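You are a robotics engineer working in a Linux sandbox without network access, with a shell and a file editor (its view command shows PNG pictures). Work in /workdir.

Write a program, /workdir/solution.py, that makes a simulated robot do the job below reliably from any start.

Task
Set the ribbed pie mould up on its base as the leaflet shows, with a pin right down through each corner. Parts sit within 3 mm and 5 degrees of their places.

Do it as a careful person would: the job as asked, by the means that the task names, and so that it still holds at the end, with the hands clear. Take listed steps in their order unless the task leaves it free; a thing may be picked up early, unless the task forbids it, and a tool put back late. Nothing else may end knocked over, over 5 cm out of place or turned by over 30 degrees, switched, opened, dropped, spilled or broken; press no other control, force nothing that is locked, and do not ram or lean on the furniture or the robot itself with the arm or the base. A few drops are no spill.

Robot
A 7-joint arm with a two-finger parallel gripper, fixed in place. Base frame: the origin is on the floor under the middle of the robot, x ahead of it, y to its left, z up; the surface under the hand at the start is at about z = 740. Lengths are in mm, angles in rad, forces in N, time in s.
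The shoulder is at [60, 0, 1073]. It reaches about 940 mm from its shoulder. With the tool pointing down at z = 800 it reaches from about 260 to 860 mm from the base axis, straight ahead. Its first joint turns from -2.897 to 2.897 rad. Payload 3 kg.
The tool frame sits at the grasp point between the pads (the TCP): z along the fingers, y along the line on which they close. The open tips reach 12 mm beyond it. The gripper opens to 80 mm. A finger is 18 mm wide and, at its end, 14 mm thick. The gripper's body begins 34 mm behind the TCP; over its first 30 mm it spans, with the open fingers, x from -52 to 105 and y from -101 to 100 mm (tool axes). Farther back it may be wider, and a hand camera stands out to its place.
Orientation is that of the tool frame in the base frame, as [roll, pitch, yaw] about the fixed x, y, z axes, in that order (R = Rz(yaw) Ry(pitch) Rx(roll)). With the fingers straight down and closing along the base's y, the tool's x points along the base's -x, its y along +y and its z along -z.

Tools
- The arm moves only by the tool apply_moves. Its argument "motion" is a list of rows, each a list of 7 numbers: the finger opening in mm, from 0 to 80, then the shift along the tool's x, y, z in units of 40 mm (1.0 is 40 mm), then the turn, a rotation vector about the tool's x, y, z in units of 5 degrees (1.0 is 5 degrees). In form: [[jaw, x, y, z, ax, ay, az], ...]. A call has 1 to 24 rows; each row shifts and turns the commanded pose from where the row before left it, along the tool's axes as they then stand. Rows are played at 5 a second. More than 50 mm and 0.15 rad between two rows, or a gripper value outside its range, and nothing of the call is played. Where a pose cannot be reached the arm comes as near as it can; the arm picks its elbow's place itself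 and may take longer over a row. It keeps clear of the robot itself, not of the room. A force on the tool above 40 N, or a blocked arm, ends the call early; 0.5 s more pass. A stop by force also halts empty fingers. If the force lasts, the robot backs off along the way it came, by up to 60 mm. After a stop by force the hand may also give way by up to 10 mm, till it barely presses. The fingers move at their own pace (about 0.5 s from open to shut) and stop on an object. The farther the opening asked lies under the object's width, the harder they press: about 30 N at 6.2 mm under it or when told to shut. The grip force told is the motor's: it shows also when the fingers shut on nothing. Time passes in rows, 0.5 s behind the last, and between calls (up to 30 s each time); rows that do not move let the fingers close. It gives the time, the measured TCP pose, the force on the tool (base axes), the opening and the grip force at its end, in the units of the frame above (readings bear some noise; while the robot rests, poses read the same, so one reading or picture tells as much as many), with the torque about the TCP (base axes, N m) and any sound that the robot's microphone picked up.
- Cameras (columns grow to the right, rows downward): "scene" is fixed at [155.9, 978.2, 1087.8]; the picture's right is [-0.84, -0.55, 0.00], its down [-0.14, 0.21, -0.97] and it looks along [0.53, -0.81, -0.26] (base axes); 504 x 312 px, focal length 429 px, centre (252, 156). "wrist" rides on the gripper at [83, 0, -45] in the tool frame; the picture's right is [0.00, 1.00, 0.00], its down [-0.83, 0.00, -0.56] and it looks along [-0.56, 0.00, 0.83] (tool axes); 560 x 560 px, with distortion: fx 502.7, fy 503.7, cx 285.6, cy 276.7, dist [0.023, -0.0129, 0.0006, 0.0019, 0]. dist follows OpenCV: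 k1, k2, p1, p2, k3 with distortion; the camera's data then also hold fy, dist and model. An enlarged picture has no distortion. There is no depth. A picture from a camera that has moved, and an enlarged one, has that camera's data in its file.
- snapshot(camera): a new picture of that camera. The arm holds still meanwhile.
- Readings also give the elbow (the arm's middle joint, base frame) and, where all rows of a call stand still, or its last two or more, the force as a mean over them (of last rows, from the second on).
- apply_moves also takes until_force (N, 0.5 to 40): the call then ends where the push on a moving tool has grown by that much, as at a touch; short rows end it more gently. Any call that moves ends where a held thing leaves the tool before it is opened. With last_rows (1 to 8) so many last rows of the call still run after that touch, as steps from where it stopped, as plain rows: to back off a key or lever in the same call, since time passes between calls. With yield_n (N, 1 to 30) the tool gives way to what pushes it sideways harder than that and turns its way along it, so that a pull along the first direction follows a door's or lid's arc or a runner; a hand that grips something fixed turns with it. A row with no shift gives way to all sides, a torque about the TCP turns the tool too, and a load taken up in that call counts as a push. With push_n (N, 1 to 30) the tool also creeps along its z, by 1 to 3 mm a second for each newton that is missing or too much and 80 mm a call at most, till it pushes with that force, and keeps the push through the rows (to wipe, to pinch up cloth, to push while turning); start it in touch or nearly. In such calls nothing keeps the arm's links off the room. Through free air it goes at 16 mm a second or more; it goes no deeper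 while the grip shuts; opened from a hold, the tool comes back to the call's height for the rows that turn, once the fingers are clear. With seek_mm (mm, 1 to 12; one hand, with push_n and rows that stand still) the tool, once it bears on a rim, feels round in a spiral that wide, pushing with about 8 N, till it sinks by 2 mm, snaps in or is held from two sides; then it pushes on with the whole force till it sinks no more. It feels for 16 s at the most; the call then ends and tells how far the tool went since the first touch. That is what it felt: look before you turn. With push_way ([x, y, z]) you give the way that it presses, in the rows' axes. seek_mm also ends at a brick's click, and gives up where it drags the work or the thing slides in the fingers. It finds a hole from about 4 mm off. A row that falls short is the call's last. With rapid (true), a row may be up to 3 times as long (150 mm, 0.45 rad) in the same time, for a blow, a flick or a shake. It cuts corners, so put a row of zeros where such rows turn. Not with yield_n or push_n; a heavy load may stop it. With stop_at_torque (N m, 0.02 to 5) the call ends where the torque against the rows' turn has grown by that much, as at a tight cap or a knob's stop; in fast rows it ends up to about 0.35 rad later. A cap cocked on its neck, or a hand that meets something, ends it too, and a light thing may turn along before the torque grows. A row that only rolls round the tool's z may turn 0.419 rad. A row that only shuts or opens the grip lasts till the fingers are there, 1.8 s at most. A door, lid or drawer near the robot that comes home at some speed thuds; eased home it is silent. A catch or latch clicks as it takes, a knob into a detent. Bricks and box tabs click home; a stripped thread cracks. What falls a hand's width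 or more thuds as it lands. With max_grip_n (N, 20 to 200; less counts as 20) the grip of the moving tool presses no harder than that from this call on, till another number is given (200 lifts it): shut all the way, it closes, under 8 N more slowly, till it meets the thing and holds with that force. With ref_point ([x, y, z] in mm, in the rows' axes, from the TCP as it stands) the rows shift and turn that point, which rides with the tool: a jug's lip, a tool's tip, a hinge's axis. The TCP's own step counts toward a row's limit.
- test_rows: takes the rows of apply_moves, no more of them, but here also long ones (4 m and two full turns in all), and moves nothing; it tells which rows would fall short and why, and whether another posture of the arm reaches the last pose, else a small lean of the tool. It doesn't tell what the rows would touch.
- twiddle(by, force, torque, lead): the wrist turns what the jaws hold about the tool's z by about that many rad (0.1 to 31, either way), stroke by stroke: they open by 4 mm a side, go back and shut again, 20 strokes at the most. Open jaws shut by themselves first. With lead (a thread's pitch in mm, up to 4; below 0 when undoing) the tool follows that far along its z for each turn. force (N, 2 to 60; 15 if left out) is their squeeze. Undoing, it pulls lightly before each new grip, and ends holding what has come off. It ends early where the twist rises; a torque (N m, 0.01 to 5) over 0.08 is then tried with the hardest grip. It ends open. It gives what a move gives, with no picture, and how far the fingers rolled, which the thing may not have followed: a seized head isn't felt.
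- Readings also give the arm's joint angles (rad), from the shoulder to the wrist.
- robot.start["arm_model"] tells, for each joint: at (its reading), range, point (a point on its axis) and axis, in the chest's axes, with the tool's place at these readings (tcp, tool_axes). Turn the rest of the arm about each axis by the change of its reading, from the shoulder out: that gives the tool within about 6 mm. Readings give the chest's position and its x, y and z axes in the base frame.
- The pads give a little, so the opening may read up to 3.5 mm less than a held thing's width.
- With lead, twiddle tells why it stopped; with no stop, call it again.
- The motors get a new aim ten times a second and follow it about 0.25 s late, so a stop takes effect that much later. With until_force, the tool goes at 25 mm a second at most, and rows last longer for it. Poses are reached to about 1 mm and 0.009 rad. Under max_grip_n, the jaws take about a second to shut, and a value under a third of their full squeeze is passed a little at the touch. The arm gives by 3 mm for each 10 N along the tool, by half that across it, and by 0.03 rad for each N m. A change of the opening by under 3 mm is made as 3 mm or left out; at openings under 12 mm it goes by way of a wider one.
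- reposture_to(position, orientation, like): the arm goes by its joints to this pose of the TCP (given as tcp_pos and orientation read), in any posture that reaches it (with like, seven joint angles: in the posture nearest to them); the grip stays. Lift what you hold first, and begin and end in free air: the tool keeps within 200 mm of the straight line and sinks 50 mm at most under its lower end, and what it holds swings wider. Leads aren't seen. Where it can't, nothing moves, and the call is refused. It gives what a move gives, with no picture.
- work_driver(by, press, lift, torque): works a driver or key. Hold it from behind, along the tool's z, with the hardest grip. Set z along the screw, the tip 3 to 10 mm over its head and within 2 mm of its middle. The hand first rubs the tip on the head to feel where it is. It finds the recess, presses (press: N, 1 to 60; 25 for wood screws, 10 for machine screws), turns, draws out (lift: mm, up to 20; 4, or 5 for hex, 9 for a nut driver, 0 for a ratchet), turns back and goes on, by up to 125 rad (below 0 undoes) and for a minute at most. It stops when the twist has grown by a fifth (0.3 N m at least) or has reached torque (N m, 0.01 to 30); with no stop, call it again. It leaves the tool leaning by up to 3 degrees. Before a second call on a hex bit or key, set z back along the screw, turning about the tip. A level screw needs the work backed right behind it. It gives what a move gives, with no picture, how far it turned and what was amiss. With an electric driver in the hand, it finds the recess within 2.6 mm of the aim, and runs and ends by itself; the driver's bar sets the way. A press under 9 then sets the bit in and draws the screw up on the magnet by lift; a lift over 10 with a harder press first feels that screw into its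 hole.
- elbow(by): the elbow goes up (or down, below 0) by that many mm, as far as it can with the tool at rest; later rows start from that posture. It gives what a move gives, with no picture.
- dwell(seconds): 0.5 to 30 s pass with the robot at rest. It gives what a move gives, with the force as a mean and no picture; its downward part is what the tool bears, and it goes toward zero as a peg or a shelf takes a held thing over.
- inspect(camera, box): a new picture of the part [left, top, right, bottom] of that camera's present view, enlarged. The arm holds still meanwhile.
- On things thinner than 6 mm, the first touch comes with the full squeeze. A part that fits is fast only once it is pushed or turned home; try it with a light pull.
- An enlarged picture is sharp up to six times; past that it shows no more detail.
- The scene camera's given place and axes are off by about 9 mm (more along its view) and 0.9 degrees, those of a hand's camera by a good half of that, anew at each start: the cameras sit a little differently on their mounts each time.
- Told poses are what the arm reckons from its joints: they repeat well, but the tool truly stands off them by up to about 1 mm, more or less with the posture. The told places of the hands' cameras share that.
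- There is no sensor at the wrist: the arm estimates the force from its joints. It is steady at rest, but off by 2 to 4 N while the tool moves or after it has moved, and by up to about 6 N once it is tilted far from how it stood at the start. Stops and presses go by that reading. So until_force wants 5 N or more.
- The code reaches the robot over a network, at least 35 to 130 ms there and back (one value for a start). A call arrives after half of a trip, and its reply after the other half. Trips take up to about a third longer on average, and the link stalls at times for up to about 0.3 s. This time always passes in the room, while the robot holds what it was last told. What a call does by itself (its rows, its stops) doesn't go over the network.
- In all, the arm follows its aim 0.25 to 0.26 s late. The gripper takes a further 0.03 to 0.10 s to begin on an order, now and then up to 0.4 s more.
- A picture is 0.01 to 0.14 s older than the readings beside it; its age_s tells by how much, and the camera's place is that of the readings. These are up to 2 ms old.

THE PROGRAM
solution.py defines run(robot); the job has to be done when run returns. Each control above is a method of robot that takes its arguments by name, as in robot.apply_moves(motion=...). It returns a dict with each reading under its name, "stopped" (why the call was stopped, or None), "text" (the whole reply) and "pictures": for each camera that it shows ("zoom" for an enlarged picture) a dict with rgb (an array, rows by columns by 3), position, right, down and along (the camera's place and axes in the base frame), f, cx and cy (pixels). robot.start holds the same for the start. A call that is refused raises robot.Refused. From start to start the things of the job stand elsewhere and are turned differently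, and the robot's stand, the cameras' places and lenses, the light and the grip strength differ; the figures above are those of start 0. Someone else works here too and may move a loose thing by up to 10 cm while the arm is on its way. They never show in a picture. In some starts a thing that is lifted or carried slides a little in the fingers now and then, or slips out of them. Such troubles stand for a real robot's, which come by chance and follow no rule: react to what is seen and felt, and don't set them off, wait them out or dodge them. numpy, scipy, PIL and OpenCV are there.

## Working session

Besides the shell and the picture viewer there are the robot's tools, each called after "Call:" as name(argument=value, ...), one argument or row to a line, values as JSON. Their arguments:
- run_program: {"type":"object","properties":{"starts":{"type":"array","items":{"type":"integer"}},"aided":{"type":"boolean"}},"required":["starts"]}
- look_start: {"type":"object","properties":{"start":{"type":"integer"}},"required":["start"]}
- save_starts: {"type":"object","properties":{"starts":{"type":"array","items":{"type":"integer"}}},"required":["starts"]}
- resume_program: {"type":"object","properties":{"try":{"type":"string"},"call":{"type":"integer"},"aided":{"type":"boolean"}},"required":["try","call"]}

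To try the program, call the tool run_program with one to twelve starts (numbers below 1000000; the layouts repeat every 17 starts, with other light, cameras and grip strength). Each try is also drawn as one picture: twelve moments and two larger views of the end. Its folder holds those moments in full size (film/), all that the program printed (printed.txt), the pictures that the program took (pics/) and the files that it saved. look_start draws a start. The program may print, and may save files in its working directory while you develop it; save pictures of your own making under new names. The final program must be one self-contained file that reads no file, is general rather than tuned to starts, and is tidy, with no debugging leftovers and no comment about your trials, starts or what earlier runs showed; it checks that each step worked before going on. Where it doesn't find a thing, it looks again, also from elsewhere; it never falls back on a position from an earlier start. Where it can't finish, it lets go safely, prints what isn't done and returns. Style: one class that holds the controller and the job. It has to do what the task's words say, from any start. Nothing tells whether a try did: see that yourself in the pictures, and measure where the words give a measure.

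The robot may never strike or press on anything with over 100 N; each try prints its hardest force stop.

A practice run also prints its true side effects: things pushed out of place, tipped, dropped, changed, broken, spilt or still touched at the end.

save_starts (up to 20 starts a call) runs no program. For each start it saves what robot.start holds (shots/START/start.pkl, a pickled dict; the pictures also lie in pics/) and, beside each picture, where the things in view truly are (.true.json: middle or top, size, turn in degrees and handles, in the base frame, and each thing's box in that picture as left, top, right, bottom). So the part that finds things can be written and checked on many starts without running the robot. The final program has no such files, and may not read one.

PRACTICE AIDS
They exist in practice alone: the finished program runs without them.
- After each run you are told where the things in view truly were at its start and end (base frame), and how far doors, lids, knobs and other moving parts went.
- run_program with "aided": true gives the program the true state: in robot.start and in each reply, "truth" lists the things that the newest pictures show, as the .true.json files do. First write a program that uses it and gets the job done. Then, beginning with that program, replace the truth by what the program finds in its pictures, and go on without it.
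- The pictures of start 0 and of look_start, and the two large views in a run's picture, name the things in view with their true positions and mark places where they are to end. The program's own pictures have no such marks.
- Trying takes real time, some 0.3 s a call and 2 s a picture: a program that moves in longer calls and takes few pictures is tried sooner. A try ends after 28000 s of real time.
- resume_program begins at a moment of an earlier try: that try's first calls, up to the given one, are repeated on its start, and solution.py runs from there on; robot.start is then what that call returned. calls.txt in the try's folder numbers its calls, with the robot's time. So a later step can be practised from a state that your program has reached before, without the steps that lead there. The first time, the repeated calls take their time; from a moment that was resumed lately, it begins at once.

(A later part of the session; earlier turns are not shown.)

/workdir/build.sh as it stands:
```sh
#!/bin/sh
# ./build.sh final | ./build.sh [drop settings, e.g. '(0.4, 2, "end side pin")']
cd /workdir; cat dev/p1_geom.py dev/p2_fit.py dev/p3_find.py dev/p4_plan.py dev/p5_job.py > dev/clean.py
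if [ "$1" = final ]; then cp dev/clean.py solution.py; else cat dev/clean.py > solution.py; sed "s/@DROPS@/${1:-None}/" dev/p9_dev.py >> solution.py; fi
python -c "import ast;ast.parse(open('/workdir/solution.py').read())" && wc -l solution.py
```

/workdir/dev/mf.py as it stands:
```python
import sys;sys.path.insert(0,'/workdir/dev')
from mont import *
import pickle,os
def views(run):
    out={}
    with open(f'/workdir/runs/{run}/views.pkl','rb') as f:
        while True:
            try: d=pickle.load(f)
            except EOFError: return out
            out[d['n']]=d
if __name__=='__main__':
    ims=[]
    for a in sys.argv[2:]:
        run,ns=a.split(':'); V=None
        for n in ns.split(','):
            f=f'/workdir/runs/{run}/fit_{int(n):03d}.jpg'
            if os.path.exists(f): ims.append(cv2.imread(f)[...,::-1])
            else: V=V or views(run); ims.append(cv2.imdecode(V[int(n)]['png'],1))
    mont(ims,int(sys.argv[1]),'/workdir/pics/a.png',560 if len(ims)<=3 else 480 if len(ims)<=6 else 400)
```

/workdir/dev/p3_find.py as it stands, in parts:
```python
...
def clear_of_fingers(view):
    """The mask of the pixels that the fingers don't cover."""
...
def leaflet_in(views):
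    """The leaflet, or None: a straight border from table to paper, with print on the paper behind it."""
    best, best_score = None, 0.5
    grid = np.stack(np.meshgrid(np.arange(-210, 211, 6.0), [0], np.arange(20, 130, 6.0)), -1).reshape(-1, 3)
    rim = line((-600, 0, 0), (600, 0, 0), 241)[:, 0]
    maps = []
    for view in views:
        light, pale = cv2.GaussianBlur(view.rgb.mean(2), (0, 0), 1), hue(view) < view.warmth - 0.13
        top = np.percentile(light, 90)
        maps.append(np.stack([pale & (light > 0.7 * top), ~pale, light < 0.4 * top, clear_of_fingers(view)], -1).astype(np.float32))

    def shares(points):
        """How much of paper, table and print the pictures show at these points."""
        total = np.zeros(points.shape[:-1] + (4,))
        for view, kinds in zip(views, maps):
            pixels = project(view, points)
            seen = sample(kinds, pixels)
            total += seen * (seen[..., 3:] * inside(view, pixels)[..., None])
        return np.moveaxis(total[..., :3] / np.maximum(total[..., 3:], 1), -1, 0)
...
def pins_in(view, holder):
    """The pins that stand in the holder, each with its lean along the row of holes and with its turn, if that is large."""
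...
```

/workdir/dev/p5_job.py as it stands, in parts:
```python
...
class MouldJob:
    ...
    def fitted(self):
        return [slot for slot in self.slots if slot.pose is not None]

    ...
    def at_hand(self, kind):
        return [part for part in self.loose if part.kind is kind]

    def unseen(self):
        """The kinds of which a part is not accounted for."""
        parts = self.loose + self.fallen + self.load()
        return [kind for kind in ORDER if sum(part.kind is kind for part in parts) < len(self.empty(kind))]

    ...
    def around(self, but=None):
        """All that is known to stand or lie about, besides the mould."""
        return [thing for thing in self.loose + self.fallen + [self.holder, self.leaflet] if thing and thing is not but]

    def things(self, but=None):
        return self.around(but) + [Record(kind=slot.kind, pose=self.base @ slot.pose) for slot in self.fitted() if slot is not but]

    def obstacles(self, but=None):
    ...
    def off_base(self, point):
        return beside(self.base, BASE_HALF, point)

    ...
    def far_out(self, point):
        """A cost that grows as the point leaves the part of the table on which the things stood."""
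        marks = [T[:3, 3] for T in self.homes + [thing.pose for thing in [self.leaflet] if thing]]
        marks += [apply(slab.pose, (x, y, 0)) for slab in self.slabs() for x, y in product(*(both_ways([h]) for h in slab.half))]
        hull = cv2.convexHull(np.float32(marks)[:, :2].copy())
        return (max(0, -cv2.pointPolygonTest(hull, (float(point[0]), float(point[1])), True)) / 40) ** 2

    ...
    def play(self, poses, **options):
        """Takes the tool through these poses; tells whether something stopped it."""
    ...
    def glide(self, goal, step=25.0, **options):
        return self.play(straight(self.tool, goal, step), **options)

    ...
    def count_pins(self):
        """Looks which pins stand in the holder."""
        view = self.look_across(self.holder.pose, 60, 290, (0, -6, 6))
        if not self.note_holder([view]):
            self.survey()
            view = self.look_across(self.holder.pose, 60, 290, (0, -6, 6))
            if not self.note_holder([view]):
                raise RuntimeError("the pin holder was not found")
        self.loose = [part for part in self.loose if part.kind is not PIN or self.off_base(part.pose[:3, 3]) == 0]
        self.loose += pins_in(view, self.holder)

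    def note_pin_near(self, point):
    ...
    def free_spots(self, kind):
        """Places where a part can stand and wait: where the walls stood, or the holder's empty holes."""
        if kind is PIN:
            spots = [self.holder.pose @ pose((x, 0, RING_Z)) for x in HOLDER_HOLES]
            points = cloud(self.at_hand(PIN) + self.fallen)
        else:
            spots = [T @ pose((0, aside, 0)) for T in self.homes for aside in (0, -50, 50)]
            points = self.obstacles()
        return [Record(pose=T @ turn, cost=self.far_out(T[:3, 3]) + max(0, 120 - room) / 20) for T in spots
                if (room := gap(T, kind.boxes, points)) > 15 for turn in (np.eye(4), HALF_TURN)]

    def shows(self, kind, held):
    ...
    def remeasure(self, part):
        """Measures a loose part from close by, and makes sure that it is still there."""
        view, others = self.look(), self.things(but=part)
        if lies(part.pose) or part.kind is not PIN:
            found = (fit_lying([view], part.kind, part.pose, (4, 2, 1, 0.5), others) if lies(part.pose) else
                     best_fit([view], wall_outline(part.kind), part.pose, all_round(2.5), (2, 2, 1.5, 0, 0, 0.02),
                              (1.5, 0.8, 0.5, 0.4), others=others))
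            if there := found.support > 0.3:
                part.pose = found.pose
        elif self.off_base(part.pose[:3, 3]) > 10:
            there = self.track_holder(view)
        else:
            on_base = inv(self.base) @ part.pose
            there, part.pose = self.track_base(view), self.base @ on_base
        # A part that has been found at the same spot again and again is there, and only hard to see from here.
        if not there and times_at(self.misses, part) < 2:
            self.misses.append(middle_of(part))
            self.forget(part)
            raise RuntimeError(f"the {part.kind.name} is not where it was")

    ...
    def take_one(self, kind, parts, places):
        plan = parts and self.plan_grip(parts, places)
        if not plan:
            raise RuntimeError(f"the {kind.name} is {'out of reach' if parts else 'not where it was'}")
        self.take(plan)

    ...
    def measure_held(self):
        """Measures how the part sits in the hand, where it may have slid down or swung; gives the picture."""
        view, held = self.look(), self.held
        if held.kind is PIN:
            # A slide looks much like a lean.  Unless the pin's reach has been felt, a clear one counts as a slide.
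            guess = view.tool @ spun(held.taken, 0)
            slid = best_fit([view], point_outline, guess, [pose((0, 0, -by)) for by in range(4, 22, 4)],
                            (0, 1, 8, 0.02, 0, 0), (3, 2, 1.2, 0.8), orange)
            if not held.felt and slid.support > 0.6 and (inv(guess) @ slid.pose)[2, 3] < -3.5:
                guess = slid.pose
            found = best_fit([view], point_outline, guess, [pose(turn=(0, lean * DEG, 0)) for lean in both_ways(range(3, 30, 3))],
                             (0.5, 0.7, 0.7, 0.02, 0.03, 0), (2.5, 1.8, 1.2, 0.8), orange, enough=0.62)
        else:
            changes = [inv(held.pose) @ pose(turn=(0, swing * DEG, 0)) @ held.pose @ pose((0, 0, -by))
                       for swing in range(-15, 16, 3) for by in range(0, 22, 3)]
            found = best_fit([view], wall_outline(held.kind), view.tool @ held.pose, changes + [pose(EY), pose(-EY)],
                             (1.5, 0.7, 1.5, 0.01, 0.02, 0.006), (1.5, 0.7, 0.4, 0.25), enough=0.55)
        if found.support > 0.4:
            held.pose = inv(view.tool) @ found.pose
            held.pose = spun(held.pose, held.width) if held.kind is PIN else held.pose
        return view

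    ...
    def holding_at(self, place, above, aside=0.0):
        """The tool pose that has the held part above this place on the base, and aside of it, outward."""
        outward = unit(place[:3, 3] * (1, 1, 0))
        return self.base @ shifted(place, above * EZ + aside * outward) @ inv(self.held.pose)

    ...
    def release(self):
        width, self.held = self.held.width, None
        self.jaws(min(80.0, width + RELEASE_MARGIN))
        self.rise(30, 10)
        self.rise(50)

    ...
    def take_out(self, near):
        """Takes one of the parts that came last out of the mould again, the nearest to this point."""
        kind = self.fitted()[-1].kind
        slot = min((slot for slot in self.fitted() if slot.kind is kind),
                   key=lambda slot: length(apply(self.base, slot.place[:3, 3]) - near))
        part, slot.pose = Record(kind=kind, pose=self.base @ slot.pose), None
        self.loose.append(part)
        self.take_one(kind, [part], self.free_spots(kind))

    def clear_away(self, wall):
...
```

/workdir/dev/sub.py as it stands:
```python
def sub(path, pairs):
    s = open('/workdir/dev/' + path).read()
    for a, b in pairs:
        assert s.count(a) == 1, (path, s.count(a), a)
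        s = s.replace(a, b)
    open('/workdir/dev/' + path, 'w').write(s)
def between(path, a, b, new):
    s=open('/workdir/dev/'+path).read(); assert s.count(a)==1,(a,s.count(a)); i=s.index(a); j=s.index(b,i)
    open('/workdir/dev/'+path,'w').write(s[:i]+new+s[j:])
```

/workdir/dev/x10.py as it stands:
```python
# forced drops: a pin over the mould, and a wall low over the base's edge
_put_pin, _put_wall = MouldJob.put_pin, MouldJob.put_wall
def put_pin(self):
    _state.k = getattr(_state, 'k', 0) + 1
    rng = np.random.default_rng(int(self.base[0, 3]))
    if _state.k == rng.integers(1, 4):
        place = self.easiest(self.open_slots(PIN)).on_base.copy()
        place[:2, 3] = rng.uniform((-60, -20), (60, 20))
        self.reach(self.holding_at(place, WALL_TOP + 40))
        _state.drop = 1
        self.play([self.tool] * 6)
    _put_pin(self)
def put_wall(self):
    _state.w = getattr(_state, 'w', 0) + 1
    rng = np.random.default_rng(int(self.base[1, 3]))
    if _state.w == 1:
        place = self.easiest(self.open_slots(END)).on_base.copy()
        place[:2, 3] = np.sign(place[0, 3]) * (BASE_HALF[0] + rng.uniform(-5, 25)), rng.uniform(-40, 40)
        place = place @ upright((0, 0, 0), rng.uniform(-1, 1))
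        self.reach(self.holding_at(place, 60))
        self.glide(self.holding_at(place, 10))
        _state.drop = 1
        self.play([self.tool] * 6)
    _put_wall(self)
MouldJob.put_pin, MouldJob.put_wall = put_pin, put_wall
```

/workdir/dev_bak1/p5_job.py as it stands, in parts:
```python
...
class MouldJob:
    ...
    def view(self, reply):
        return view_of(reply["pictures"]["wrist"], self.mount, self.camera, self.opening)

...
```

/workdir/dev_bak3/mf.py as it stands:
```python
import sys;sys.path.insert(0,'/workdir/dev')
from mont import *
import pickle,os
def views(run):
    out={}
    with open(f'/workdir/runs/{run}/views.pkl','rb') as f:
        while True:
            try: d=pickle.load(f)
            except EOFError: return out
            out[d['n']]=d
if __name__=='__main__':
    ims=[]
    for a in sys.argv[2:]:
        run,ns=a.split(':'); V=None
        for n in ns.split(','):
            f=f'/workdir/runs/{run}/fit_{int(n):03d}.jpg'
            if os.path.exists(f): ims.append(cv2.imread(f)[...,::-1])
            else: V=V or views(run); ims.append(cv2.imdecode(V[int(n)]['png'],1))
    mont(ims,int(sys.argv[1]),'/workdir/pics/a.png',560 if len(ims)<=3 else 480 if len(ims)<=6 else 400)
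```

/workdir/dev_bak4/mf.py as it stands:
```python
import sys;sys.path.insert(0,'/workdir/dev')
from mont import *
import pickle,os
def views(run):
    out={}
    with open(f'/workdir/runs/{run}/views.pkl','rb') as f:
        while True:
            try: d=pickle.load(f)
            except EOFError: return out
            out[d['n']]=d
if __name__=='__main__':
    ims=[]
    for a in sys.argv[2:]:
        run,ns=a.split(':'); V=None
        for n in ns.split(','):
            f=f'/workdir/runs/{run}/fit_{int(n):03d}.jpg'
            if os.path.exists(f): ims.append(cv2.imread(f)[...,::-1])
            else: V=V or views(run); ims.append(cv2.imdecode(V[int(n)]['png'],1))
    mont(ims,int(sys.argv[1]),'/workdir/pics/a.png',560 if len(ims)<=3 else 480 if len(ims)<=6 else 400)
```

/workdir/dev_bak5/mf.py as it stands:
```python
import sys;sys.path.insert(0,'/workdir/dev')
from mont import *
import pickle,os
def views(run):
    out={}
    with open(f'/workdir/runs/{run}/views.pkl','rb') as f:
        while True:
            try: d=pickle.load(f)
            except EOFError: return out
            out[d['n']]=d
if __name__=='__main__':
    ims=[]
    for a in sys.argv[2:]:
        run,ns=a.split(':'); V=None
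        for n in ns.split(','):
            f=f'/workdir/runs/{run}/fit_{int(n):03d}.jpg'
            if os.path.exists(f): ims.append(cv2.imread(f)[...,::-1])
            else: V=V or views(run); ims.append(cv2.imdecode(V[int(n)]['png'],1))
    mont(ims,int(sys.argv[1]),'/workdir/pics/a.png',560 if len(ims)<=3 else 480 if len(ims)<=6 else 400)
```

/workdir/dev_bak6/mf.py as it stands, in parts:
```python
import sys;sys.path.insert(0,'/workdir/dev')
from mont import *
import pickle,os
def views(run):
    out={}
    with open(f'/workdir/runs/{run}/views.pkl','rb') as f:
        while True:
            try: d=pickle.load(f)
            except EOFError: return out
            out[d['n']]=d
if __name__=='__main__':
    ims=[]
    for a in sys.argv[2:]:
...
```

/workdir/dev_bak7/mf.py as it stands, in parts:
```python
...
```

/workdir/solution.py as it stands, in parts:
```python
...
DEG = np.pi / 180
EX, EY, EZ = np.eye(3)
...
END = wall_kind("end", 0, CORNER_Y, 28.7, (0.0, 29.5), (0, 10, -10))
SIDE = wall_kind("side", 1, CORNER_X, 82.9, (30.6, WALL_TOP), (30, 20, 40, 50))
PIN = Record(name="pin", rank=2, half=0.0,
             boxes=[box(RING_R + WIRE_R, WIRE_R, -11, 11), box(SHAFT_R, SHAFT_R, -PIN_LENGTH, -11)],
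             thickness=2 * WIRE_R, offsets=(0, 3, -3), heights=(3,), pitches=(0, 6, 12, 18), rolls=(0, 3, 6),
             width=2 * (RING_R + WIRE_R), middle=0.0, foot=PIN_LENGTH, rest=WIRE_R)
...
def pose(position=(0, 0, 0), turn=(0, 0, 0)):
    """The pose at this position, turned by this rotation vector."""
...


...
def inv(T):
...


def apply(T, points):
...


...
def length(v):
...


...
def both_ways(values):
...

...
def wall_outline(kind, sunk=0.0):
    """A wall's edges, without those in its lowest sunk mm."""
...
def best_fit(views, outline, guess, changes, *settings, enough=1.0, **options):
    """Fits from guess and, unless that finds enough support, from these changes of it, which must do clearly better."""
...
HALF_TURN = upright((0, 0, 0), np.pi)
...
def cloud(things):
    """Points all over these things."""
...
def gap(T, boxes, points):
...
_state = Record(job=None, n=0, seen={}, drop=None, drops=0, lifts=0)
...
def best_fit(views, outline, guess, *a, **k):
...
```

View /workdir/pics/a.png

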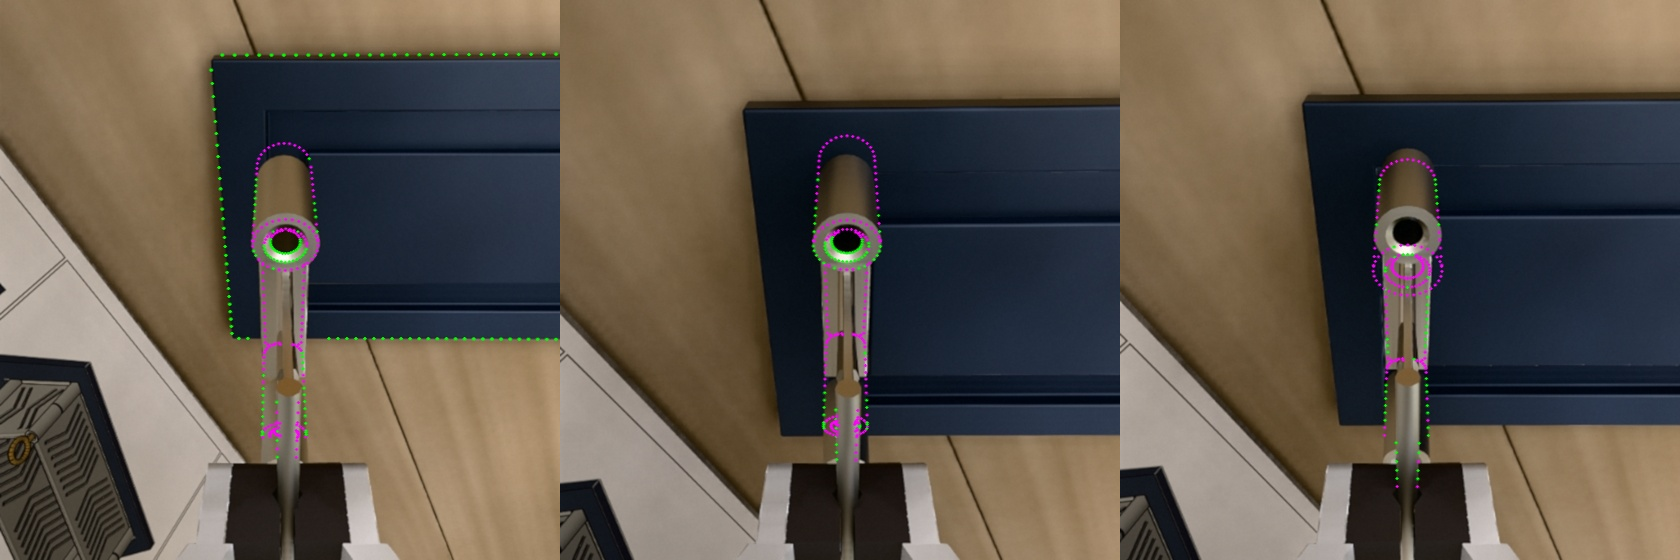

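```bash
cd /workdir; sed -n 967,1012p runs/043_start8/trace.txt | grep -v "track_base\|ring_at" | cut -c1-150 | sed 's/ q \[.*\] / /' | head -50;  sed -n 1147,1153p runs/043_start8/trace.txt| cut -c1-150; python dev/mf.py 3 043_start8:140,144,147
```

```text
> stand_up 
> take 
  #413 t681.9 travel<reach rows 9 [715.9, 118.0, 861.9] F [1.5, -0.9, 0.5] op 42.4  
  look v119 #414
   fit fit_lying v119 pin_outline sup 0.51 n 131 d [-0.73, 0.0, 1.72] [-0.0, -0.92, -0.0] eff 0.2
  #415 t685.0 glide<take rows 5 [718.2, 116.6, 802.7] F [1.4, -0.2, 1.1] op 42.4  
  look v120 #416
   fit fit_lying v120 pin_outline sup 0.31 n 131 d [-0.16, 0.0, -2.92] [-0.0, -0.65, 0.0] eff 0.4
  #417 t686.6 glide<touch_down rows 3 [715.1, 118.1, 778.9] F [1.9, -0.7, 1.3] op 42.4  
  #418 t689.4 glide<touch_down rows 11 [714.8, 117.6, 766.4] F [1.1, -0.1, 2.1] op 42.4  
  #419 t690.8 jaws<lift rows 3 [714.8, 117.6, 766.4] F [1.0, 0.1, 2.2] op 4.0  
  #420 t692.2 glide<lift rows 4 [714.9, 117.7, 801.9] F [2.3, -1.4, -0.8] op 4.0  
  #421 t693.4 glide<lift rows 3 [714.7, 117.3, 871.1] F [1.2, -1.4, -0.2] op 4.0  
> let_go
  #422 t698.4 travel<reach rows 22 [585.0, -84.8, 910.3] F [1.8, -1.2, 0.4] op 4.0  
  #423 t703.8 glide<rise rows 24 [585.7, -84.6, 814.1] F [1.0, -1.2, 0.6] op 4.0  
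  #424 t707.6 glide<rise rows 19 [585.0, -84.6, 759.9] F [1.0, -0.1, 0.5] op 4.0 STOP stopped in row 16: the f
> release
  #425 t708.9 jaws<release rows 3 [585.1, -84.7, 759.9] F [1.2, -0.3, 0.1] op 17.0  
  #426 t710.1 glide<rise rows 3 [585.4, -84.3, 789.9] F [1.4, -0.8, -1.1] op 17.0  
  #427 t711.3 glide<rise rows 3 [584.7, -84.8, 840.0] F [0.8, -2.1, -0.1] op 17.0  
  loose [('pin', [712.0, -43.0, 823.0]), ('pin', [721.0, -179.0, 823.0]), ('pin', [715.0, -89.0, 823.0]), ('side', [462.0, 45.0, 771.0]), ('side', [64
> seek
> count_pins
  #428 t713.2 travel<look_from rows 6 [648.0, -117.2, 988.1] F [-0.2, -0.8, 0.2] op 80.0  
  TRUTH brass ring pin [613.0, -88.0, 747.0] -9.0 83
  look v121 #429
  #430 t715.1 travel<look_from rows 5 [544.4, -77.3, 985.9] F [1.3, -1.2, 0.8] op 80.0  
  look v122 #431
> note_fallen_pins 
> look_round 
  #432 t720.1 travel<look_from rows 19 [603.4, -102.3, 935.3] F [-0.2, -1.5, 0.8] op 80.0  
  look v123 #433
  #434 t724.8 travel<look_from rows 20 [535.0, -102.1, 919.9] F [0.9, -0.3, 0.2] op 80.0  
  look v124 #435
  #436 t727.9 travel<look_from rows 12 [604.4, -163.9, 920.4] F [0.5, -0.3, 0.6] op 80.0  
  look v125 #438
   fit fallen_pin v123 pin_outline sup 0.67 n 131 d [0.0, -0.0, 0.0] [0.0, -0.0, -0.0] eff 0.0
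   fit fallen_pin v124 pin_outline sup 0.44 n 131 d [0.0, 0.0, 0.0] [0.0, -0.0, -0.0] eff 0.0
   fit fallen_pin v125 pin_outline sup 0.84 n 131 d [-0.0, 0.0, -0.0] [0.0, -0.0, -0.0] eff 0.0
  PIN ('centre', [612.8, -88.4, 747.1], 'tilt', 83.0, 'roll', 83.0, 'sup', 0.65)
  loose [('pin', [722.0, -180.0, 822.0]), ('pin', [716.0, -87.0, 822.0]), ('pin', [713.0, -43.0, 822.0]), ('side', [462.0, 45.0, 771.0]), ('side', [64
> stand_up 
> take 
  #499 t843.7 travel<reach rows 17 [582.2, -83.4, 851.2] F [-0.1, -0.9, 1.2] op 42.0 q [0.1, 0.4, -0.2, 2.2, 0.1, 0.7, 0.2]  
  look v140 #500
   fit fit_lying v140 pin_outline sup 0.25 n 131 d [0.28, 0.0, 2.18] [-0.0, -0.24, 0.0] eff 0.2
! take: the pin is not where it was
! stand_up: the pin is not where it was
```

View /workdir/pics/a.png

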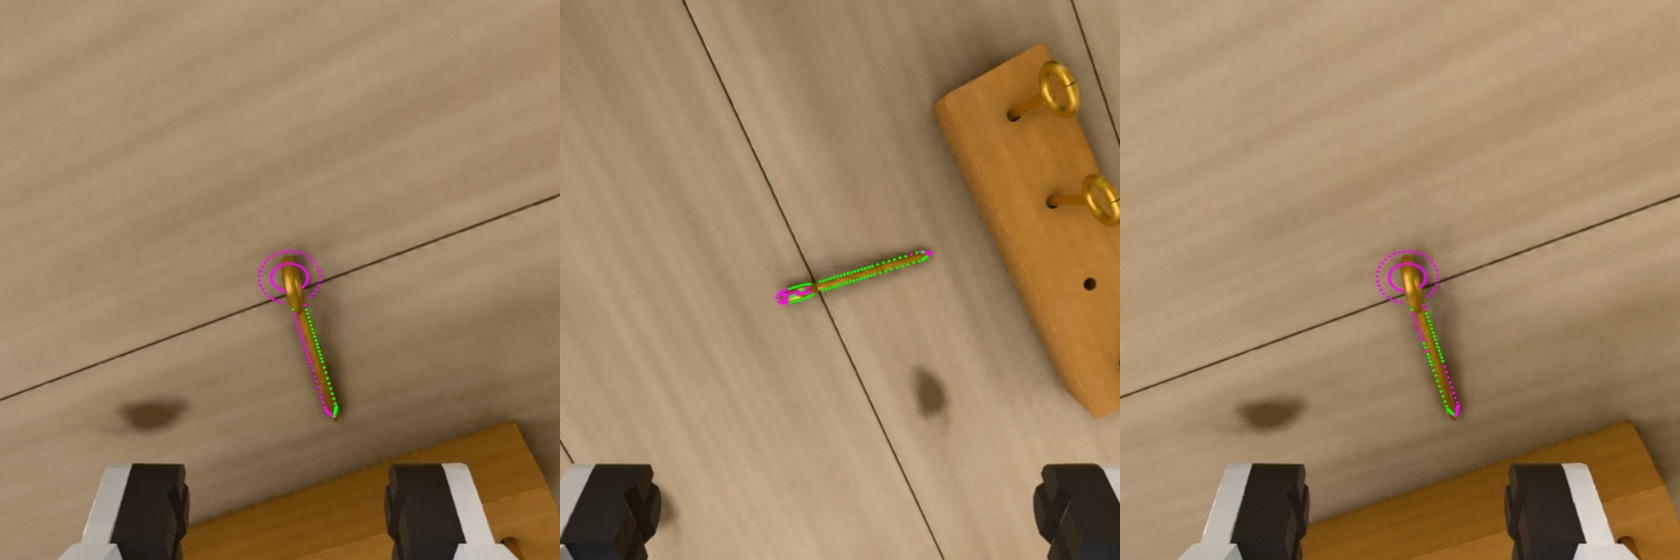

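```bash
cd /workdir; cat > /tmp/e3.py <<'E'
exec(open('/workdir/dev/sub.py').read())
sub('p5_job.py', [
("""        kind = self.fitted()[-1].kind
        slot = min((slot for slot in self.fitted() if slot.kind is kind),
                   key=lambda slot: length(apply(self.base, slot.place[:3, 3]) - near))
        part, slot.pose = Record(kind=kind, pose=self.base @ slot.pose), None
        self.loose.append(part)
        self.take_one(kind, [part], self.free_spots(kind))
""", """        parts = self.pins_on_base()
        if not parts:
            slot = min((slot for slot in self.fitted() if slot.kind is self.fitted()[-1].kind),
                       key=lambda slot: length(apply(self.base, slot.place[:3, 3]) - near))
            parts, slot.pose = [Record(kind=slot.kind, pose=self.base @ slot.pose)], None
            self.loose += parts
        self.take_one(parts[0].kind, parts, self.free_spots(parts[0].kind))
"""),
("""    def unseen(self):
""", """    def pins_on_base(self):
        \"\"\"The pins that stand in a corner without sitting right.\"\"\"
        return [pin for pin in self.at_hand(PIN) if self.off_base(pin.pose[:3, 3]) == 0]

    def unseen(self):
"""),
("""        self.loose = [part for part in self.loose if part.kind is not PIN or self.off_base(part.pose[:3, 3]) == 0]
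        self.loose += pins_in(view, self.holder)
""", """        self.loose = self.at_hand(END) + self.at_hand(SIDE) + self.pins_on_base() + pins_in(view, self.holder)
"""),
("            if there := found.support > 0.3:\n", "            if there := found.support > (0.15 if part.kind is PIN else 0.3):\n"),
("""            changes = [inv(held.pose) @ pose(turn=(0, swing * DEG, 0)) @ held.pose @ pose((0, 0, -by))
                       for swing in range(-15, 16, 3) for by in range(0, 22, 3)]
            found = best_fit([view], wall_outline(held.kind), view.tool @ held.pose, changes + [pose(EY), pose(-EY)],
                             (1.5, 0.7, 1.5, 0.01, 0.02, 0.006), (1.5, 0.7, 0.4, 0.25), enough=0.55)
""", """            swings = [inv(held.pose) @ pose(turn=(0, swing * DEG, 0)) @ held.pose for swing in range(-15, 16, 3)]
            for moves in (swings, [pose(along * EX) for along in both_ways((3, 6, 9, 12))]):
                changes = [move @ pose((0, 0, -by)) for move in moves for by in range(0, 22, 3)]
                found = best_fit([view], wall_outline(held.kind), view.tool @ held.pose, changes + [pose(EY), pose(-EY)],
                                 (1.5, 0.7, 1.5, 0.01, 0.02, 0.006), (1.5, 0.7, 0.4, 0.25), enough=0.55)
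                if found.support > 0.4:
                    break
"""),
("""        return [Record(pose=T @ turn, cost=self.far_out(T[:3, 3]) + max(0, 120 - room) / 20) for T in spots
                if (room := gap(T, kind.boxes, points)) > 15 for turn in (np.eye(4), HALF_TURN)]
""", """        fallen, places = cloud(self.fallen), []
        for T in spots:
            if (room := gap(T, kind.boxes, points)) > 15:
                cost = self.far_out(T[:3, 3]) + max(0, 120 - room) / 20 + max(0, 150 - gap(T, kind.boxes, fallen)) / 10
                places += [Record(pose=T @ turn, cost=cost) for turn in (np.eye(4), HALF_TURN)]
        return places
"""),
("""        return self.around(but) + [Record(kind=slot.kind, pose=self.base @ slot.pose) for slot in self.fitted() if slot is not but]
""", """        mould = [Record(kind=slot.kind, pose=self.base @ slot.pose) for slot in self.fitted() if slot is not but]
        return self.around(but) + mould
"""),
])
sub('p3_find.py', [
("""        maps.append(np.stack([pale & (light > 0.7 * top), ~pale, light < 0.4 * top, clear_of_fingers(view)], -1).astype(np.float32))
""", """        maps.append(np.float32(np.dstack([pale & (light > 0.7 * top), ~pale, light < 0.4 * top, clear_of_fingers(view)])))
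"""),
])
E
python /tmp/e3.py
python - <<'E'
s=open('/workdir/dev/x10.py').read()
s=s.replace("""        self.glide(self.holding_at(place, 10))
        _state.drop = 1
        self.play([self.tool] * 6)
""","""        self.glide(self.holding_at(place, 10))
        self.last_seen = self.tool[:3, 3] * (1, 1, 0) + self.table * EZ
        self.release()
        raise RuntimeError('dev drop')
""")
open('/workdir/dev/x10.py','w').write(s)
E
./build.sh && cat dev/x10.py >> solution.py; python dev/names.py
```

```text
2218 solution.py
undefined []
unused ['_', '__init__']
self undefined set() unused {'__init__', 'run'}
long lines []
```

Call:
run_program(
  starts=[0,1,3,7,10,13,15,16],
  aided=true,
)

```text
start 0: the program ran to its end; ended at 1143 s after 593 calls; force stops 2, the hardest at 40 N; side effects: none; picture: runs/044_start0/film.png
truly, at the start (base frame, mm): mould base middle [560.0, 241.0, 744.0], turned -21.0 degrees; mould end middle [440.0, 73.0, 771.0], turned -92.0 degrees; mould side middle [533.0, 512.0, 771.0], turned -56.0 degrees; mould end middle [580.0, 19.0, 771.0], turned -94.0 degrees; mould side middle [705.0, 503.0, 771.0], turned -89.0 degrees; brass ring pin middle [675.0, 61.0, 790.0], turned -77.0 degrees; brass ring pin middle [686.0, 18.0, 790.0], turned -77.0 degrees; brass ring pin middle [695.0, -26.0, 790.0], turned -77.0 degrees; brass ring pin middle [706.0, -70.0, 790.0], turned -77.0 degrees
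truly, at the end (base frame, mm): mould base middle [562.0, 247.0, 744.0], turned -21.0 degrees; mould end middle [647.0, 214.0, 774.0], turned 68.0 degrees; mould side middle [576.0, 280.0, 774.0], turned -21.0 degrees; mould end middle [479.0, 279.0, 774.0], turned 69.0 degrees; mould side middle [550.0, 213.0, 774.0], turned -22.0 degrees; brass ring pin middle [465.0, 246.0, 787.0], turned -21.0 degrees; brass ring pin middle [660.0, 248.0, 787.0], turned -21.0 degrees; brass ring pin middle [633.0, 180.0, 787.0], turned -21.0 degrees; brass ring pin middle [492.0, 314.0, 787.0], turned -21.0 degrees; pin holder middle [691.0, -5.0, 758.0], turned -77.0 degrees; leaflet middle [884.0, 286.0, 873.0], turned -99.0 degrees
Setback: dev drop.
Setback: the fingers met something on their way to the end.
Setback: the fingers met something on their way to the end.
Setback: the fingers did not close on the end.
Setback: the pin slipped out of the fingers.
The mould is set up.
SCORE 8/8 worst [1.6, 1.0, 1.0]
dev drops 0

start 1: the program ran to its end; ended at 878 s after 517 calls; force stops 0; side effects: none; picture: runs/044_start1/film.png
truly, at the start (base frame, mm): mould base middle [619.0, 313.0, 744.0], turned -155.0 degrees; mould end middle [695.0, 57.0, 771.0], turned -92.0 degrees; mould side middle [533.0, 570.0, 771.0], turned -88.0 degrees; mould end middle [556.0, 115.0, 771.0], turned -51.0 degrees; mould side middle [677.0, 538.0, 771.0], turned -85.0 degrees; brass ring pin middle [810.0, 168.0, 790.0], turned -77.0 degrees; brass ring pin middle [821.0, 124.0, 790.0], turned -77.0 degrees; brass ring pin middle [830.0, 80.0, 790.0], turned -77.0 degrees; brass ring pin middle [841.0, 36.0, 790.0], turned -77.0 degrees
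truly, at the end (base frame, mm): mould base middle [617.0, 317.0, 744.0], turned -155.0 degrees; mould end middle [535.0, 280.0, 774.0], turned 114.0 degrees; mould side middle [632.0, 284.0, 774.0], turned -155.0 degrees; mould end middle [698.0, 355.0, 774.0], turned 115.0 degrees; mould side middle [602.0, 350.0, 774.0], turned -155.0 degrees; brass ring pin middle [550.0, 247.0, 787.0], turned -155.0 degrees; brass ring pin middle [684.0, 387.0, 787.0], turned -156.0 degrees; brass ring pin middle [520.0, 313.0, 787.0], turned 25.0 degrees; brass ring pin middle [714.0, 322.0, 787.0], turned -156.0 degrees; pin holder middle [825.0, 102.0, 758.0], turned -77.0 degrees; leaflet middle [1056.0, 293.0, 873.0], turned -89.0 degrees
Setback: dev drop.
Setback: the pin slipped out of the fingers.
The mould is set up.
SCORE 8/8 worst [1.4, 1.0, 1.0]
dev drops 0

start 3: the program ran to its end; ended at 529 s after 319 calls; force stops 0; side effects: none; picture: runs/044_start3/film.png
truly, at the start (base frame, mm): mould base middle [556.0, 213.0, 744.0], turned 155.0 degrees; mould end middle [524.0, 46.0, 771.0], turned -84.0 degrees; mould side middle [616.0, 490.0, 771.0], turned -96.0 degrees; mould end middle [471.0, -18.0, 771.0], turned -73.0 degrees; mould side middle [766.0, 329.0, 771.0], turned -70.0 degrees; brass ring pin middle [676.0, 16.0, 790.0], turned -64.0 degrees; brass ring pin middle [696.0, -25.0, 790.0], turned -64.0 degrees; brass ring pin middle [715.0, -66.0, 790.0], turned -64.0 degrees; brass ring pin middle [735.0, -106.0, 790.0], turned -64.0 degrees
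truly, at the end (base frame, mm): mould base middle [556.0, 212.0, 744.0], turned 155.0 degrees; mould end middle [637.0, 174.0, 774.0], turned -114.0 degrees; mould side middle [541.0, 180.0, 774.0], turned -26.0 degrees; mould end middle [475.0, 251.0, 774.0], turned -115.0 degrees; mould side middle [571.0, 245.0, 774.0], turned -26.0 degrees; brass ring pin middle [460.0, 219.0, 787.0], turned -25.0 degrees; brass ring pin middle [490.0, 284.0, 787.0], turned 155.0 degrees; brass ring pin middle [652.0, 206.0, 787.0], turned 155.0 degrees; brass ring pin middle [622.0, 140.0, 787.0], turned -25.0 degrees; pin holder middle [705.0, -45.0, 758.0], turned -65.0 degrees
Setback: dev drop.
Setback: the pin slipped out of the fingers.
The mould is set up.
SCORE 8/8 worst [1.8, 1.0, 1.0]
dev drops 0

start 7: the program ran to its end; ended at 699 s after 397 calls; force stops 0; side effects: none; picture: runs/044_start7/film.png
truly, at the start (base frame, mm): mould base middle [636.0, 259.0, 744.0], turned 58.0 degrees; mould end middle [465.0, 40.0, 771.0], turned -117.0 degrees; mould side middle [585.0, 528.0, 771.0], turned -105.0 degrees; mould end middle [628.0, 24.0, 771.0], turned -92.0 degrees; mould side middle [691.0, 543.0, 771.0], turned -113.0 degrees; brass ring pin middle [768.0, 62.0, 790.0], turned -94.0 degrees; brass ring pin middle [765.0, 17.0, 790.0], turned -94.0 degrees; brass ring pin middle [761.0, -28.0, 790.0], turned -94.0 degrees; brass ring pin middle [759.0, -72.0, 790.0], turned -94.0 degrees
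truly, at the end (base frame, mm): mould base middle [637.0, 259.0, 744.0], turned 58.0 degrees; mould end middle [684.0, 335.0, 774.0], turned -32.0 degrees; mould side middle [668.0, 239.0, 774.0], turned -122.0 degrees; mould end middle [589.0, 182.0, 774.0], turned -32.0 degrees; mould side middle [606.0, 277.0, 774.0], turned -122.0 degrees; brass ring pin middle [654.0, 353.0, 787.0], turned -122.0 degrees; brass ring pin middle [716.0, 316.0, 787.0], turned -122.0 degrees; brass ring pin middle [620.0, 164.0, 787.0], turned -122.0 degrees; brass ring pin middle [558.0, 201.0, 787.0], turned 58.0 degrees; pin holder middle [762.0, -5.0, 758.0], turned -94.0 degrees; leaflet middle [985.0, 300.0, 873.0], turned -88.0 degrees
Setback: dev drop.
Setback: the end slipped out of the fingers.
Setback: the side slipped out of the fingers.
Setback: the side slipped out of the fingers.
Setback: the pin slipped out of the fingers.
The mould is set up.
SCORE 8/8 worst [1.4, 0.0, 1.0]
dev drops 0

start 10: the program ran to its end; ended at 1227 s after 659 calls; force stops 0; side effects: none; picture: runs/044_start10/film.png
truly, at the start (base frame, mm): mould base middle [698.0, 177.0, 744.0], turned -176.0 degrees; mould end middle [502.0, 3.0, 771.0], turned -74.0 degrees; mould side middle [565.0, 407.0, 771.0], turned -82.0 degrees; mould end middle [546.0, 124.0, 771.0], turned -93.0 degrees; mould side middle [648.0, 444.0, 771.0], turned -85.0 degrees; brass ring pin middle [680.0, -2.0, 790.0], turned -96.0 degrees; brass ring pin middle [677.0, -46.0, 790.0], turned -96.0 degrees; brass ring pin middle [668.0, -136.0, 790.0], turned -96.0 degrees
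truly, at the end (base frame, mm): mould base middle [697.0, 187.0, 744.0], turned -172.0 degrees; mould end middle [785.0, 200.0, 774.0], turned 97.0 degrees; mould side middle [702.0, 152.0, 774.0], turned -172.0 degrees; mould end middle [607.0, 174.0, 774.0], turned 96.0 degrees; mould side middle [693.0, 223.0, 774.0], turned -172.0 degrees; brass ring pin middle [782.0, 236.0, 787.0], turned -172.0 degrees; brass ring pin middle [790.0, 164.0, 787.0], turned -172.0 degrees; brass ring pin middle [603.0, 210.0, 787.0], turned 8.0 degrees; brass ring pin middle [612.0, 138.0, 787.0], turned 9.0 degrees; pin holder middle [673.0, -69.0, 758.0], turned -96.0 degrees; leaflet middle [1007.0, 185.0, 873.0], turned -88.0 degrees
Setback: dev drop.
Setback: the end is not where it was.
Setback: the pin slipped out of the fingers.
Setback: not all parts sit where they were put.
Setback: the end slipped out of the fingers.
The mould is set up.
SCORE 8/8 worst [1.2, 2.0, 2.0]
dev drops 0

start 13: the program ran to its end; ended at 901 s after 544 calls; force stops 0; side effects: none; picture: runs/044_start13/film.png
truly, at the start (base frame, mm): mould base middle [682.0, 258.0, 744.0], turned 149.0 degrees; mould end middle [481.0, 23.0, 771.0], turned -61.0 degrees; mould side middle [558.0, 534.0, 771.0], turned -89.0 degrees; mould end middle [582.0, 48.0, 771.0], turned -63.0 degrees; mould side middle [757.0, 496.0, 771.0], turned -58.0 degrees; brass ring pin middle [760.0, 95.0, 790.0], turned -123.0 degrees; brass ring pin middle [735.0, 57.0, 790.0], turned -123.0 degrees; brass ring pin middle [710.0, 20.0, 790.0], turned -123.0 degrees; brass ring pin middle [686.0, -18.0, 790.0], turned -123.0 degrees
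truly, at the end (base frame, mm): mould base middle [683.0, 258.0, 744.0], turned 149.0 degrees; mould end middle [606.0, 304.0, 774.0], turned -122.0 degrees; mould side middle [665.0, 226.0, 774.0], turned 149.0 degrees; mould end middle [760.0, 211.0, 774.0], turned 59.0 degrees; mould side middle [703.0, 287.0, 774.0], turned -31.0 degrees; brass ring pin middle [626.0, 335.0, 787.0], turned -31.0 degrees; brass ring pin middle [742.0, 179.0, 787.0], turned 148.0 degrees; brass ring pin middle [779.0, 241.0, 787.0], turned -31.0 degrees; brass ring pin middle [588.0, 273.0, 787.0], turned -32.0 degrees; pin holder middle [721.0, 37.0, 758.0], turned -123.0 degrees; leaflet middle [1016.0, 195.0, 873.0], turned -90.0 degrees
Setback: dev drop.
Setback: the pin slipped out of the fingers.
The mould is set up.
SCORE 8/8 worst [2.4, 1.0, 1.0]
dev drops 0

start 15: the program ran to its end; ended at 858 s after 505 calls; force stops 0; side effects: none; picture: runs/044_start15/film.png
truly, at the start (base frame, mm): mould base middle [553.0, 257.0, 744.0], turned -165.0 degrees; mould end middle [550.0, 96.0, 771.0], turned -86.0 degrees; mould side middle [500.0, 515.0, 771.0], turned -94.0 degrees; mould end middle [663.0, 52.0, 771.0], turned -70.0 degrees; mould side middle [749.0, 417.0, 771.0], turned -114.0 degrees; brass ring pin middle [763.0, 207.0, 790.0], turned -69.0 degrees; brass ring pin middle [780.0, 165.0, 790.0], turned -69.0 degrees; brass ring pin middle [795.0, 123.0, 790.0], turned -69.0 degrees; brass ring pin middle [812.0, 81.0, 790.0], turned -69.0 degrees; pin holder middle [787.0, 143.0, 758.0], turned -69.0 degrees
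truly, at the end (base frame, mm): mould base middle [553.0, 257.0, 744.0], turned -165.0 degrees; mould end middle [641.0, 281.0, 774.0], turned 105.0 degrees; mould side middle [545.0, 292.0, 774.0], turned -165.0 degrees; mould end middle [467.0, 234.0, 774.0], turned 105.0 degrees; mould side middle [564.0, 222.0, 774.0], turned -164.0 degrees; brass ring pin middle [650.0, 246.0, 787.0], turned 15.0 degrees; brass ring pin middle [477.0, 198.0, 787.0], turned 15.0 degrees; brass ring pin middle [459.0, 268.0, 787.0], turned 16.0 degrees; brass ring pin middle [633.0, 316.0, 787.0], turned -165.0 degrees; pin holder middle [787.0, 143.0, 758.0], turned -69.0 degrees; leaflet middle [992.0, 252.0, 873.0], turned -93.0 degrees
Setback: dev drop.
Setback: the pin slipped out of the fingers.
The mould is set up.
SCORE 7/8 worst [2.6, 1.0, 2.0]
dev drops 0

start 16: the program ran to its end; ended at 932 s after 555 calls; force stops 0; side effects: none; picture: runs/044_start16/film.png
truly, at the start (base frame, mm): mould base middle [527.0, 244.0, 744.0], turned -110.0 degrees; mould end middle [681.0, 155.0, 771.0], turned -117.0 degrees; mould side middle [538.0, 510.0, 771.0], turned -69.0 degrees; mould end middle [614.0, 46.0, 771.0], turned -108.0 degrees; mould side middle [679.0, 485.0, 771.0], turned -81.0 degrees; brass ring pin middle [814.0, 155.0, 790.0], turned -102.0 degrees; brass ring pin middle [805.0, 111.0, 790.0], turned -102.0 degrees; brass ring pin middle [794.0, 67.0, 790.0], turned -102.0 degrees; brass ring pin middle [786.0, 23.0, 790.0], turned -102.0 degrees
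truly, at the end (base frame, mm): mould base middle [527.0, 245.0, 744.0], turned -110.0 degrees; mould end middle [557.0, 329.0, 774.0], turned -19.0 degrees; mould side middle [493.0, 256.0, 774.0], turned -110.0 degrees; mould end middle [495.0, 159.0, 774.0], turned 160.0 degrees; mould side middle [560.0, 232.0, 774.0], turned -110.0 degrees; brass ring pin middle [524.0, 341.0, 787.0], turned -110.0 degrees; brass ring pin middle [591.0, 317.0, 787.0], turned -110.0 degrees; brass ring pin middle [529.0, 148.0, 787.0], turned 70.0 degrees; brass ring pin middle [461.0, 171.0, 787.0], turned -110.0 degrees; pin holder middle [799.0, 89.0, 758.0], turned -102.0 degrees
Setback: dev drop.
Setback: the pin slipped out of the fingers.
The mould is set up.
SCORE 8/8 worst [2.2, 1.0, 2.0]
dev drops 0
```

```bash
cd /workdir; for s in 0 10; do echo "== $s"; python dev/tr.py 044_start$s | cut -c1-1100; done; grep -n "STOP" runs/044_start0/trace.txt | grep -v "changed by" | cut -c1-220;  for s in 13 15; do grep "  seat" runs/044_start$s/trace.txt | cut -d t -f2 | tail -8 | tr '\n' ' '; echo; done
```

```text
== 0
 calibrate@1 seek@55 survey@56 pick end@77 take@85 regroup@106 check@109 <end [410 288 748] -88 99> seek@116 {[end [410 288 747]]} stand_up@141 take@142 v28 ! take: the fingers met something on their way to the end
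 regroup@154 check@157 seek@163 {[end [410 288 748]]} stand_up@188 take@189 v35 ! take: the fingers met something on their way to the end
 regroup@201 check@204 seek@210 {[end [410 288 747]]} drag end@233 seek@241 <end [412 299 746] -91 91> {[end [413 299 746]]} drag end@265 seek@273 <end [432 397 746] -91 91> {[end [431 397 746]]} stand_up@299 take@300 raise_wall@319 swing_up@334 v50 ! raise_wall: the fingers did not close on the end
 regroup@342 check@345 <end [505 168 746] -22 91> seek@352 {[end [505 169 746]]} grip=None drag end@379 seek@387 <end [496 119 746] -22 91> {[end [496 120 746]]} stand_up@413 take@414 raise_wall@433 swing_up@447 check@487 pick end@495 take@502 check@546 pick side@556 take@563 check@610 pick side@622 take@629 check@676 pick pin@690 take@700 v90 ** DEV DROP at row 1
 regroup@719 check@720 <pin [559 231 750] -108 90> seek@739 {[pin [528 242 750]]} grip=None make_room@766 take_out@767 take@772 set_aside@786 grip=None make_room@804 take_out@805 take@810 set_aside@826 stand_up@844 take@845 let_go@859 seek@868 <pin [484 61 742] -68 90> {[pin [454 49 741]]} pick side@892 take@899 check@941 pick side@952 take@959 check@1004 stand_up@1021 take@1022 raise_pin@1041 swing_up@1042 <pin [521 165 794] -21 16> check@1084 pick pin@1100 take@1110 check@1153 pick pin@1171 take@1181 check@1226 pick pin@1246 take@1256 check@1302
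== 10
 calibrate@1 seek@55 survey@56 pick end@77 take@84 regroup@104 check@107 <end [561 144 782] -37 7> <end [507 124 746] -92 91> seek@115 measure_askew end@118 {[end [507 124 745]]} grip=None drag end@151 seek@159 <end [534 154 746] 1 91> <end [460 39 746] -93 91> {[end [459 39 745]]} stand_up@186 take@187 raise_wall@206 swing_up@220 check@260 pick end@268 v40 ! pick: the end is not where it was
 regroup@274 check@275 seek@283 {[end [534 153 745]]} stand_up@308 take@309 raise_wall@329 swing_up@343 refind_base@366 check@405 pick side@415 take@422 check@466 pick side@478 take@485 check@531 pick pin@545 take@555 v71 ** DEV DROP at row 1
 regroup@573 check@574 <side [704 119 749] -172 95> <pin [690 183 750] 63 90> refind_base@581 v76 ! check: not all parts sit where they were put
 regroup@605 check@606 refind_base@611 seek@640 {[side [703 118 748] pin [719 167 749]]} grip=None drag=None make_room@688 take_out@689 take@694 set_aside@709 grip=None drag=None make_room@731 take_out@732 take@737 v96 ! take: the end slipped out of the fingers
 regroup@755 check@758 {[side [703 118 748] pin [719 167 749]]} seek@766 measure_askew end@769 {[side [703 118 748] pin [719 167 749]]} clear_away end@779 measure_askew end@782 take@795 set_aside@810 stand_up@829 take@830 raise_wall@850 swing_up@864 {[pin [719 167 749]]} set_aside@877 stand_up@895 take@896 let_go@910 seek@919 <pin [428 180 742] 99 90> {[pin [460 185 741]]} pick end@943 take@950 check@994 pick side@1003 take@1010 check@1055 pick side@1066 take@1073 check@1120 stand_up@1137 take@1138 raise_pin@1157 swing_up@1158 <pin [550 175 794] -82 15> check@1201 pick pin@1217 take@1227 check@1271 pick pin@1289 take@1299 check@1343 pick pin@1368 take@1378 check@1425
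239:  #113 t225.9 drag<rescue rows 23 [411.7, 299.9, 760.7] F [-1.2, 0.0, -0.5] op 0.0 q [0.8, 0.4, -0.1, 2.5, 0.1, 0.2, 0.6] STOP stopped in row 7: the force on the tool passed its limit at  
1192:  #548 t1069.8 jaws<lift rows 3 [685.1, 17.0, 827.0] F [-0.4, -0.5, 0.6] op 4.4 q [-0.2, 0.6, 0.2, 1.9, -0.2, 0.6, -1.6] STOP stopped in row 1: the force on the tool passed its limit at  
 [-0.86, -0.01, -0.02] -0.0   [0.06, 0.11, -0.0] -0.1   [-1.47, -0.3, 0.07] -0.01   [-1.45, 0.09, 0.18] -0.25   [-0.8, 1.07, -0.53] 0.09   [-1.1, -0.54, 0.37] -1.95   [-0.88, -0.71, 0.25] 1.54   [-0.93, -0.3, -0.19] -0.95  
 [-0.02, 0.14, 0.0] -0.09   [0.94, 0.48, 0.04] -0.26   [0.18, -0.15, 0.06] 0.02   [1.32, 0.05, 0.05] -0.06   [1.81, -0.08, -0.52] -2.69   [1.12, -0.37, -0.49] 1.12   [-0.54, -0.48, -0.27] 1.3   [1.51, -0.74, -0.11] -0.34  
```

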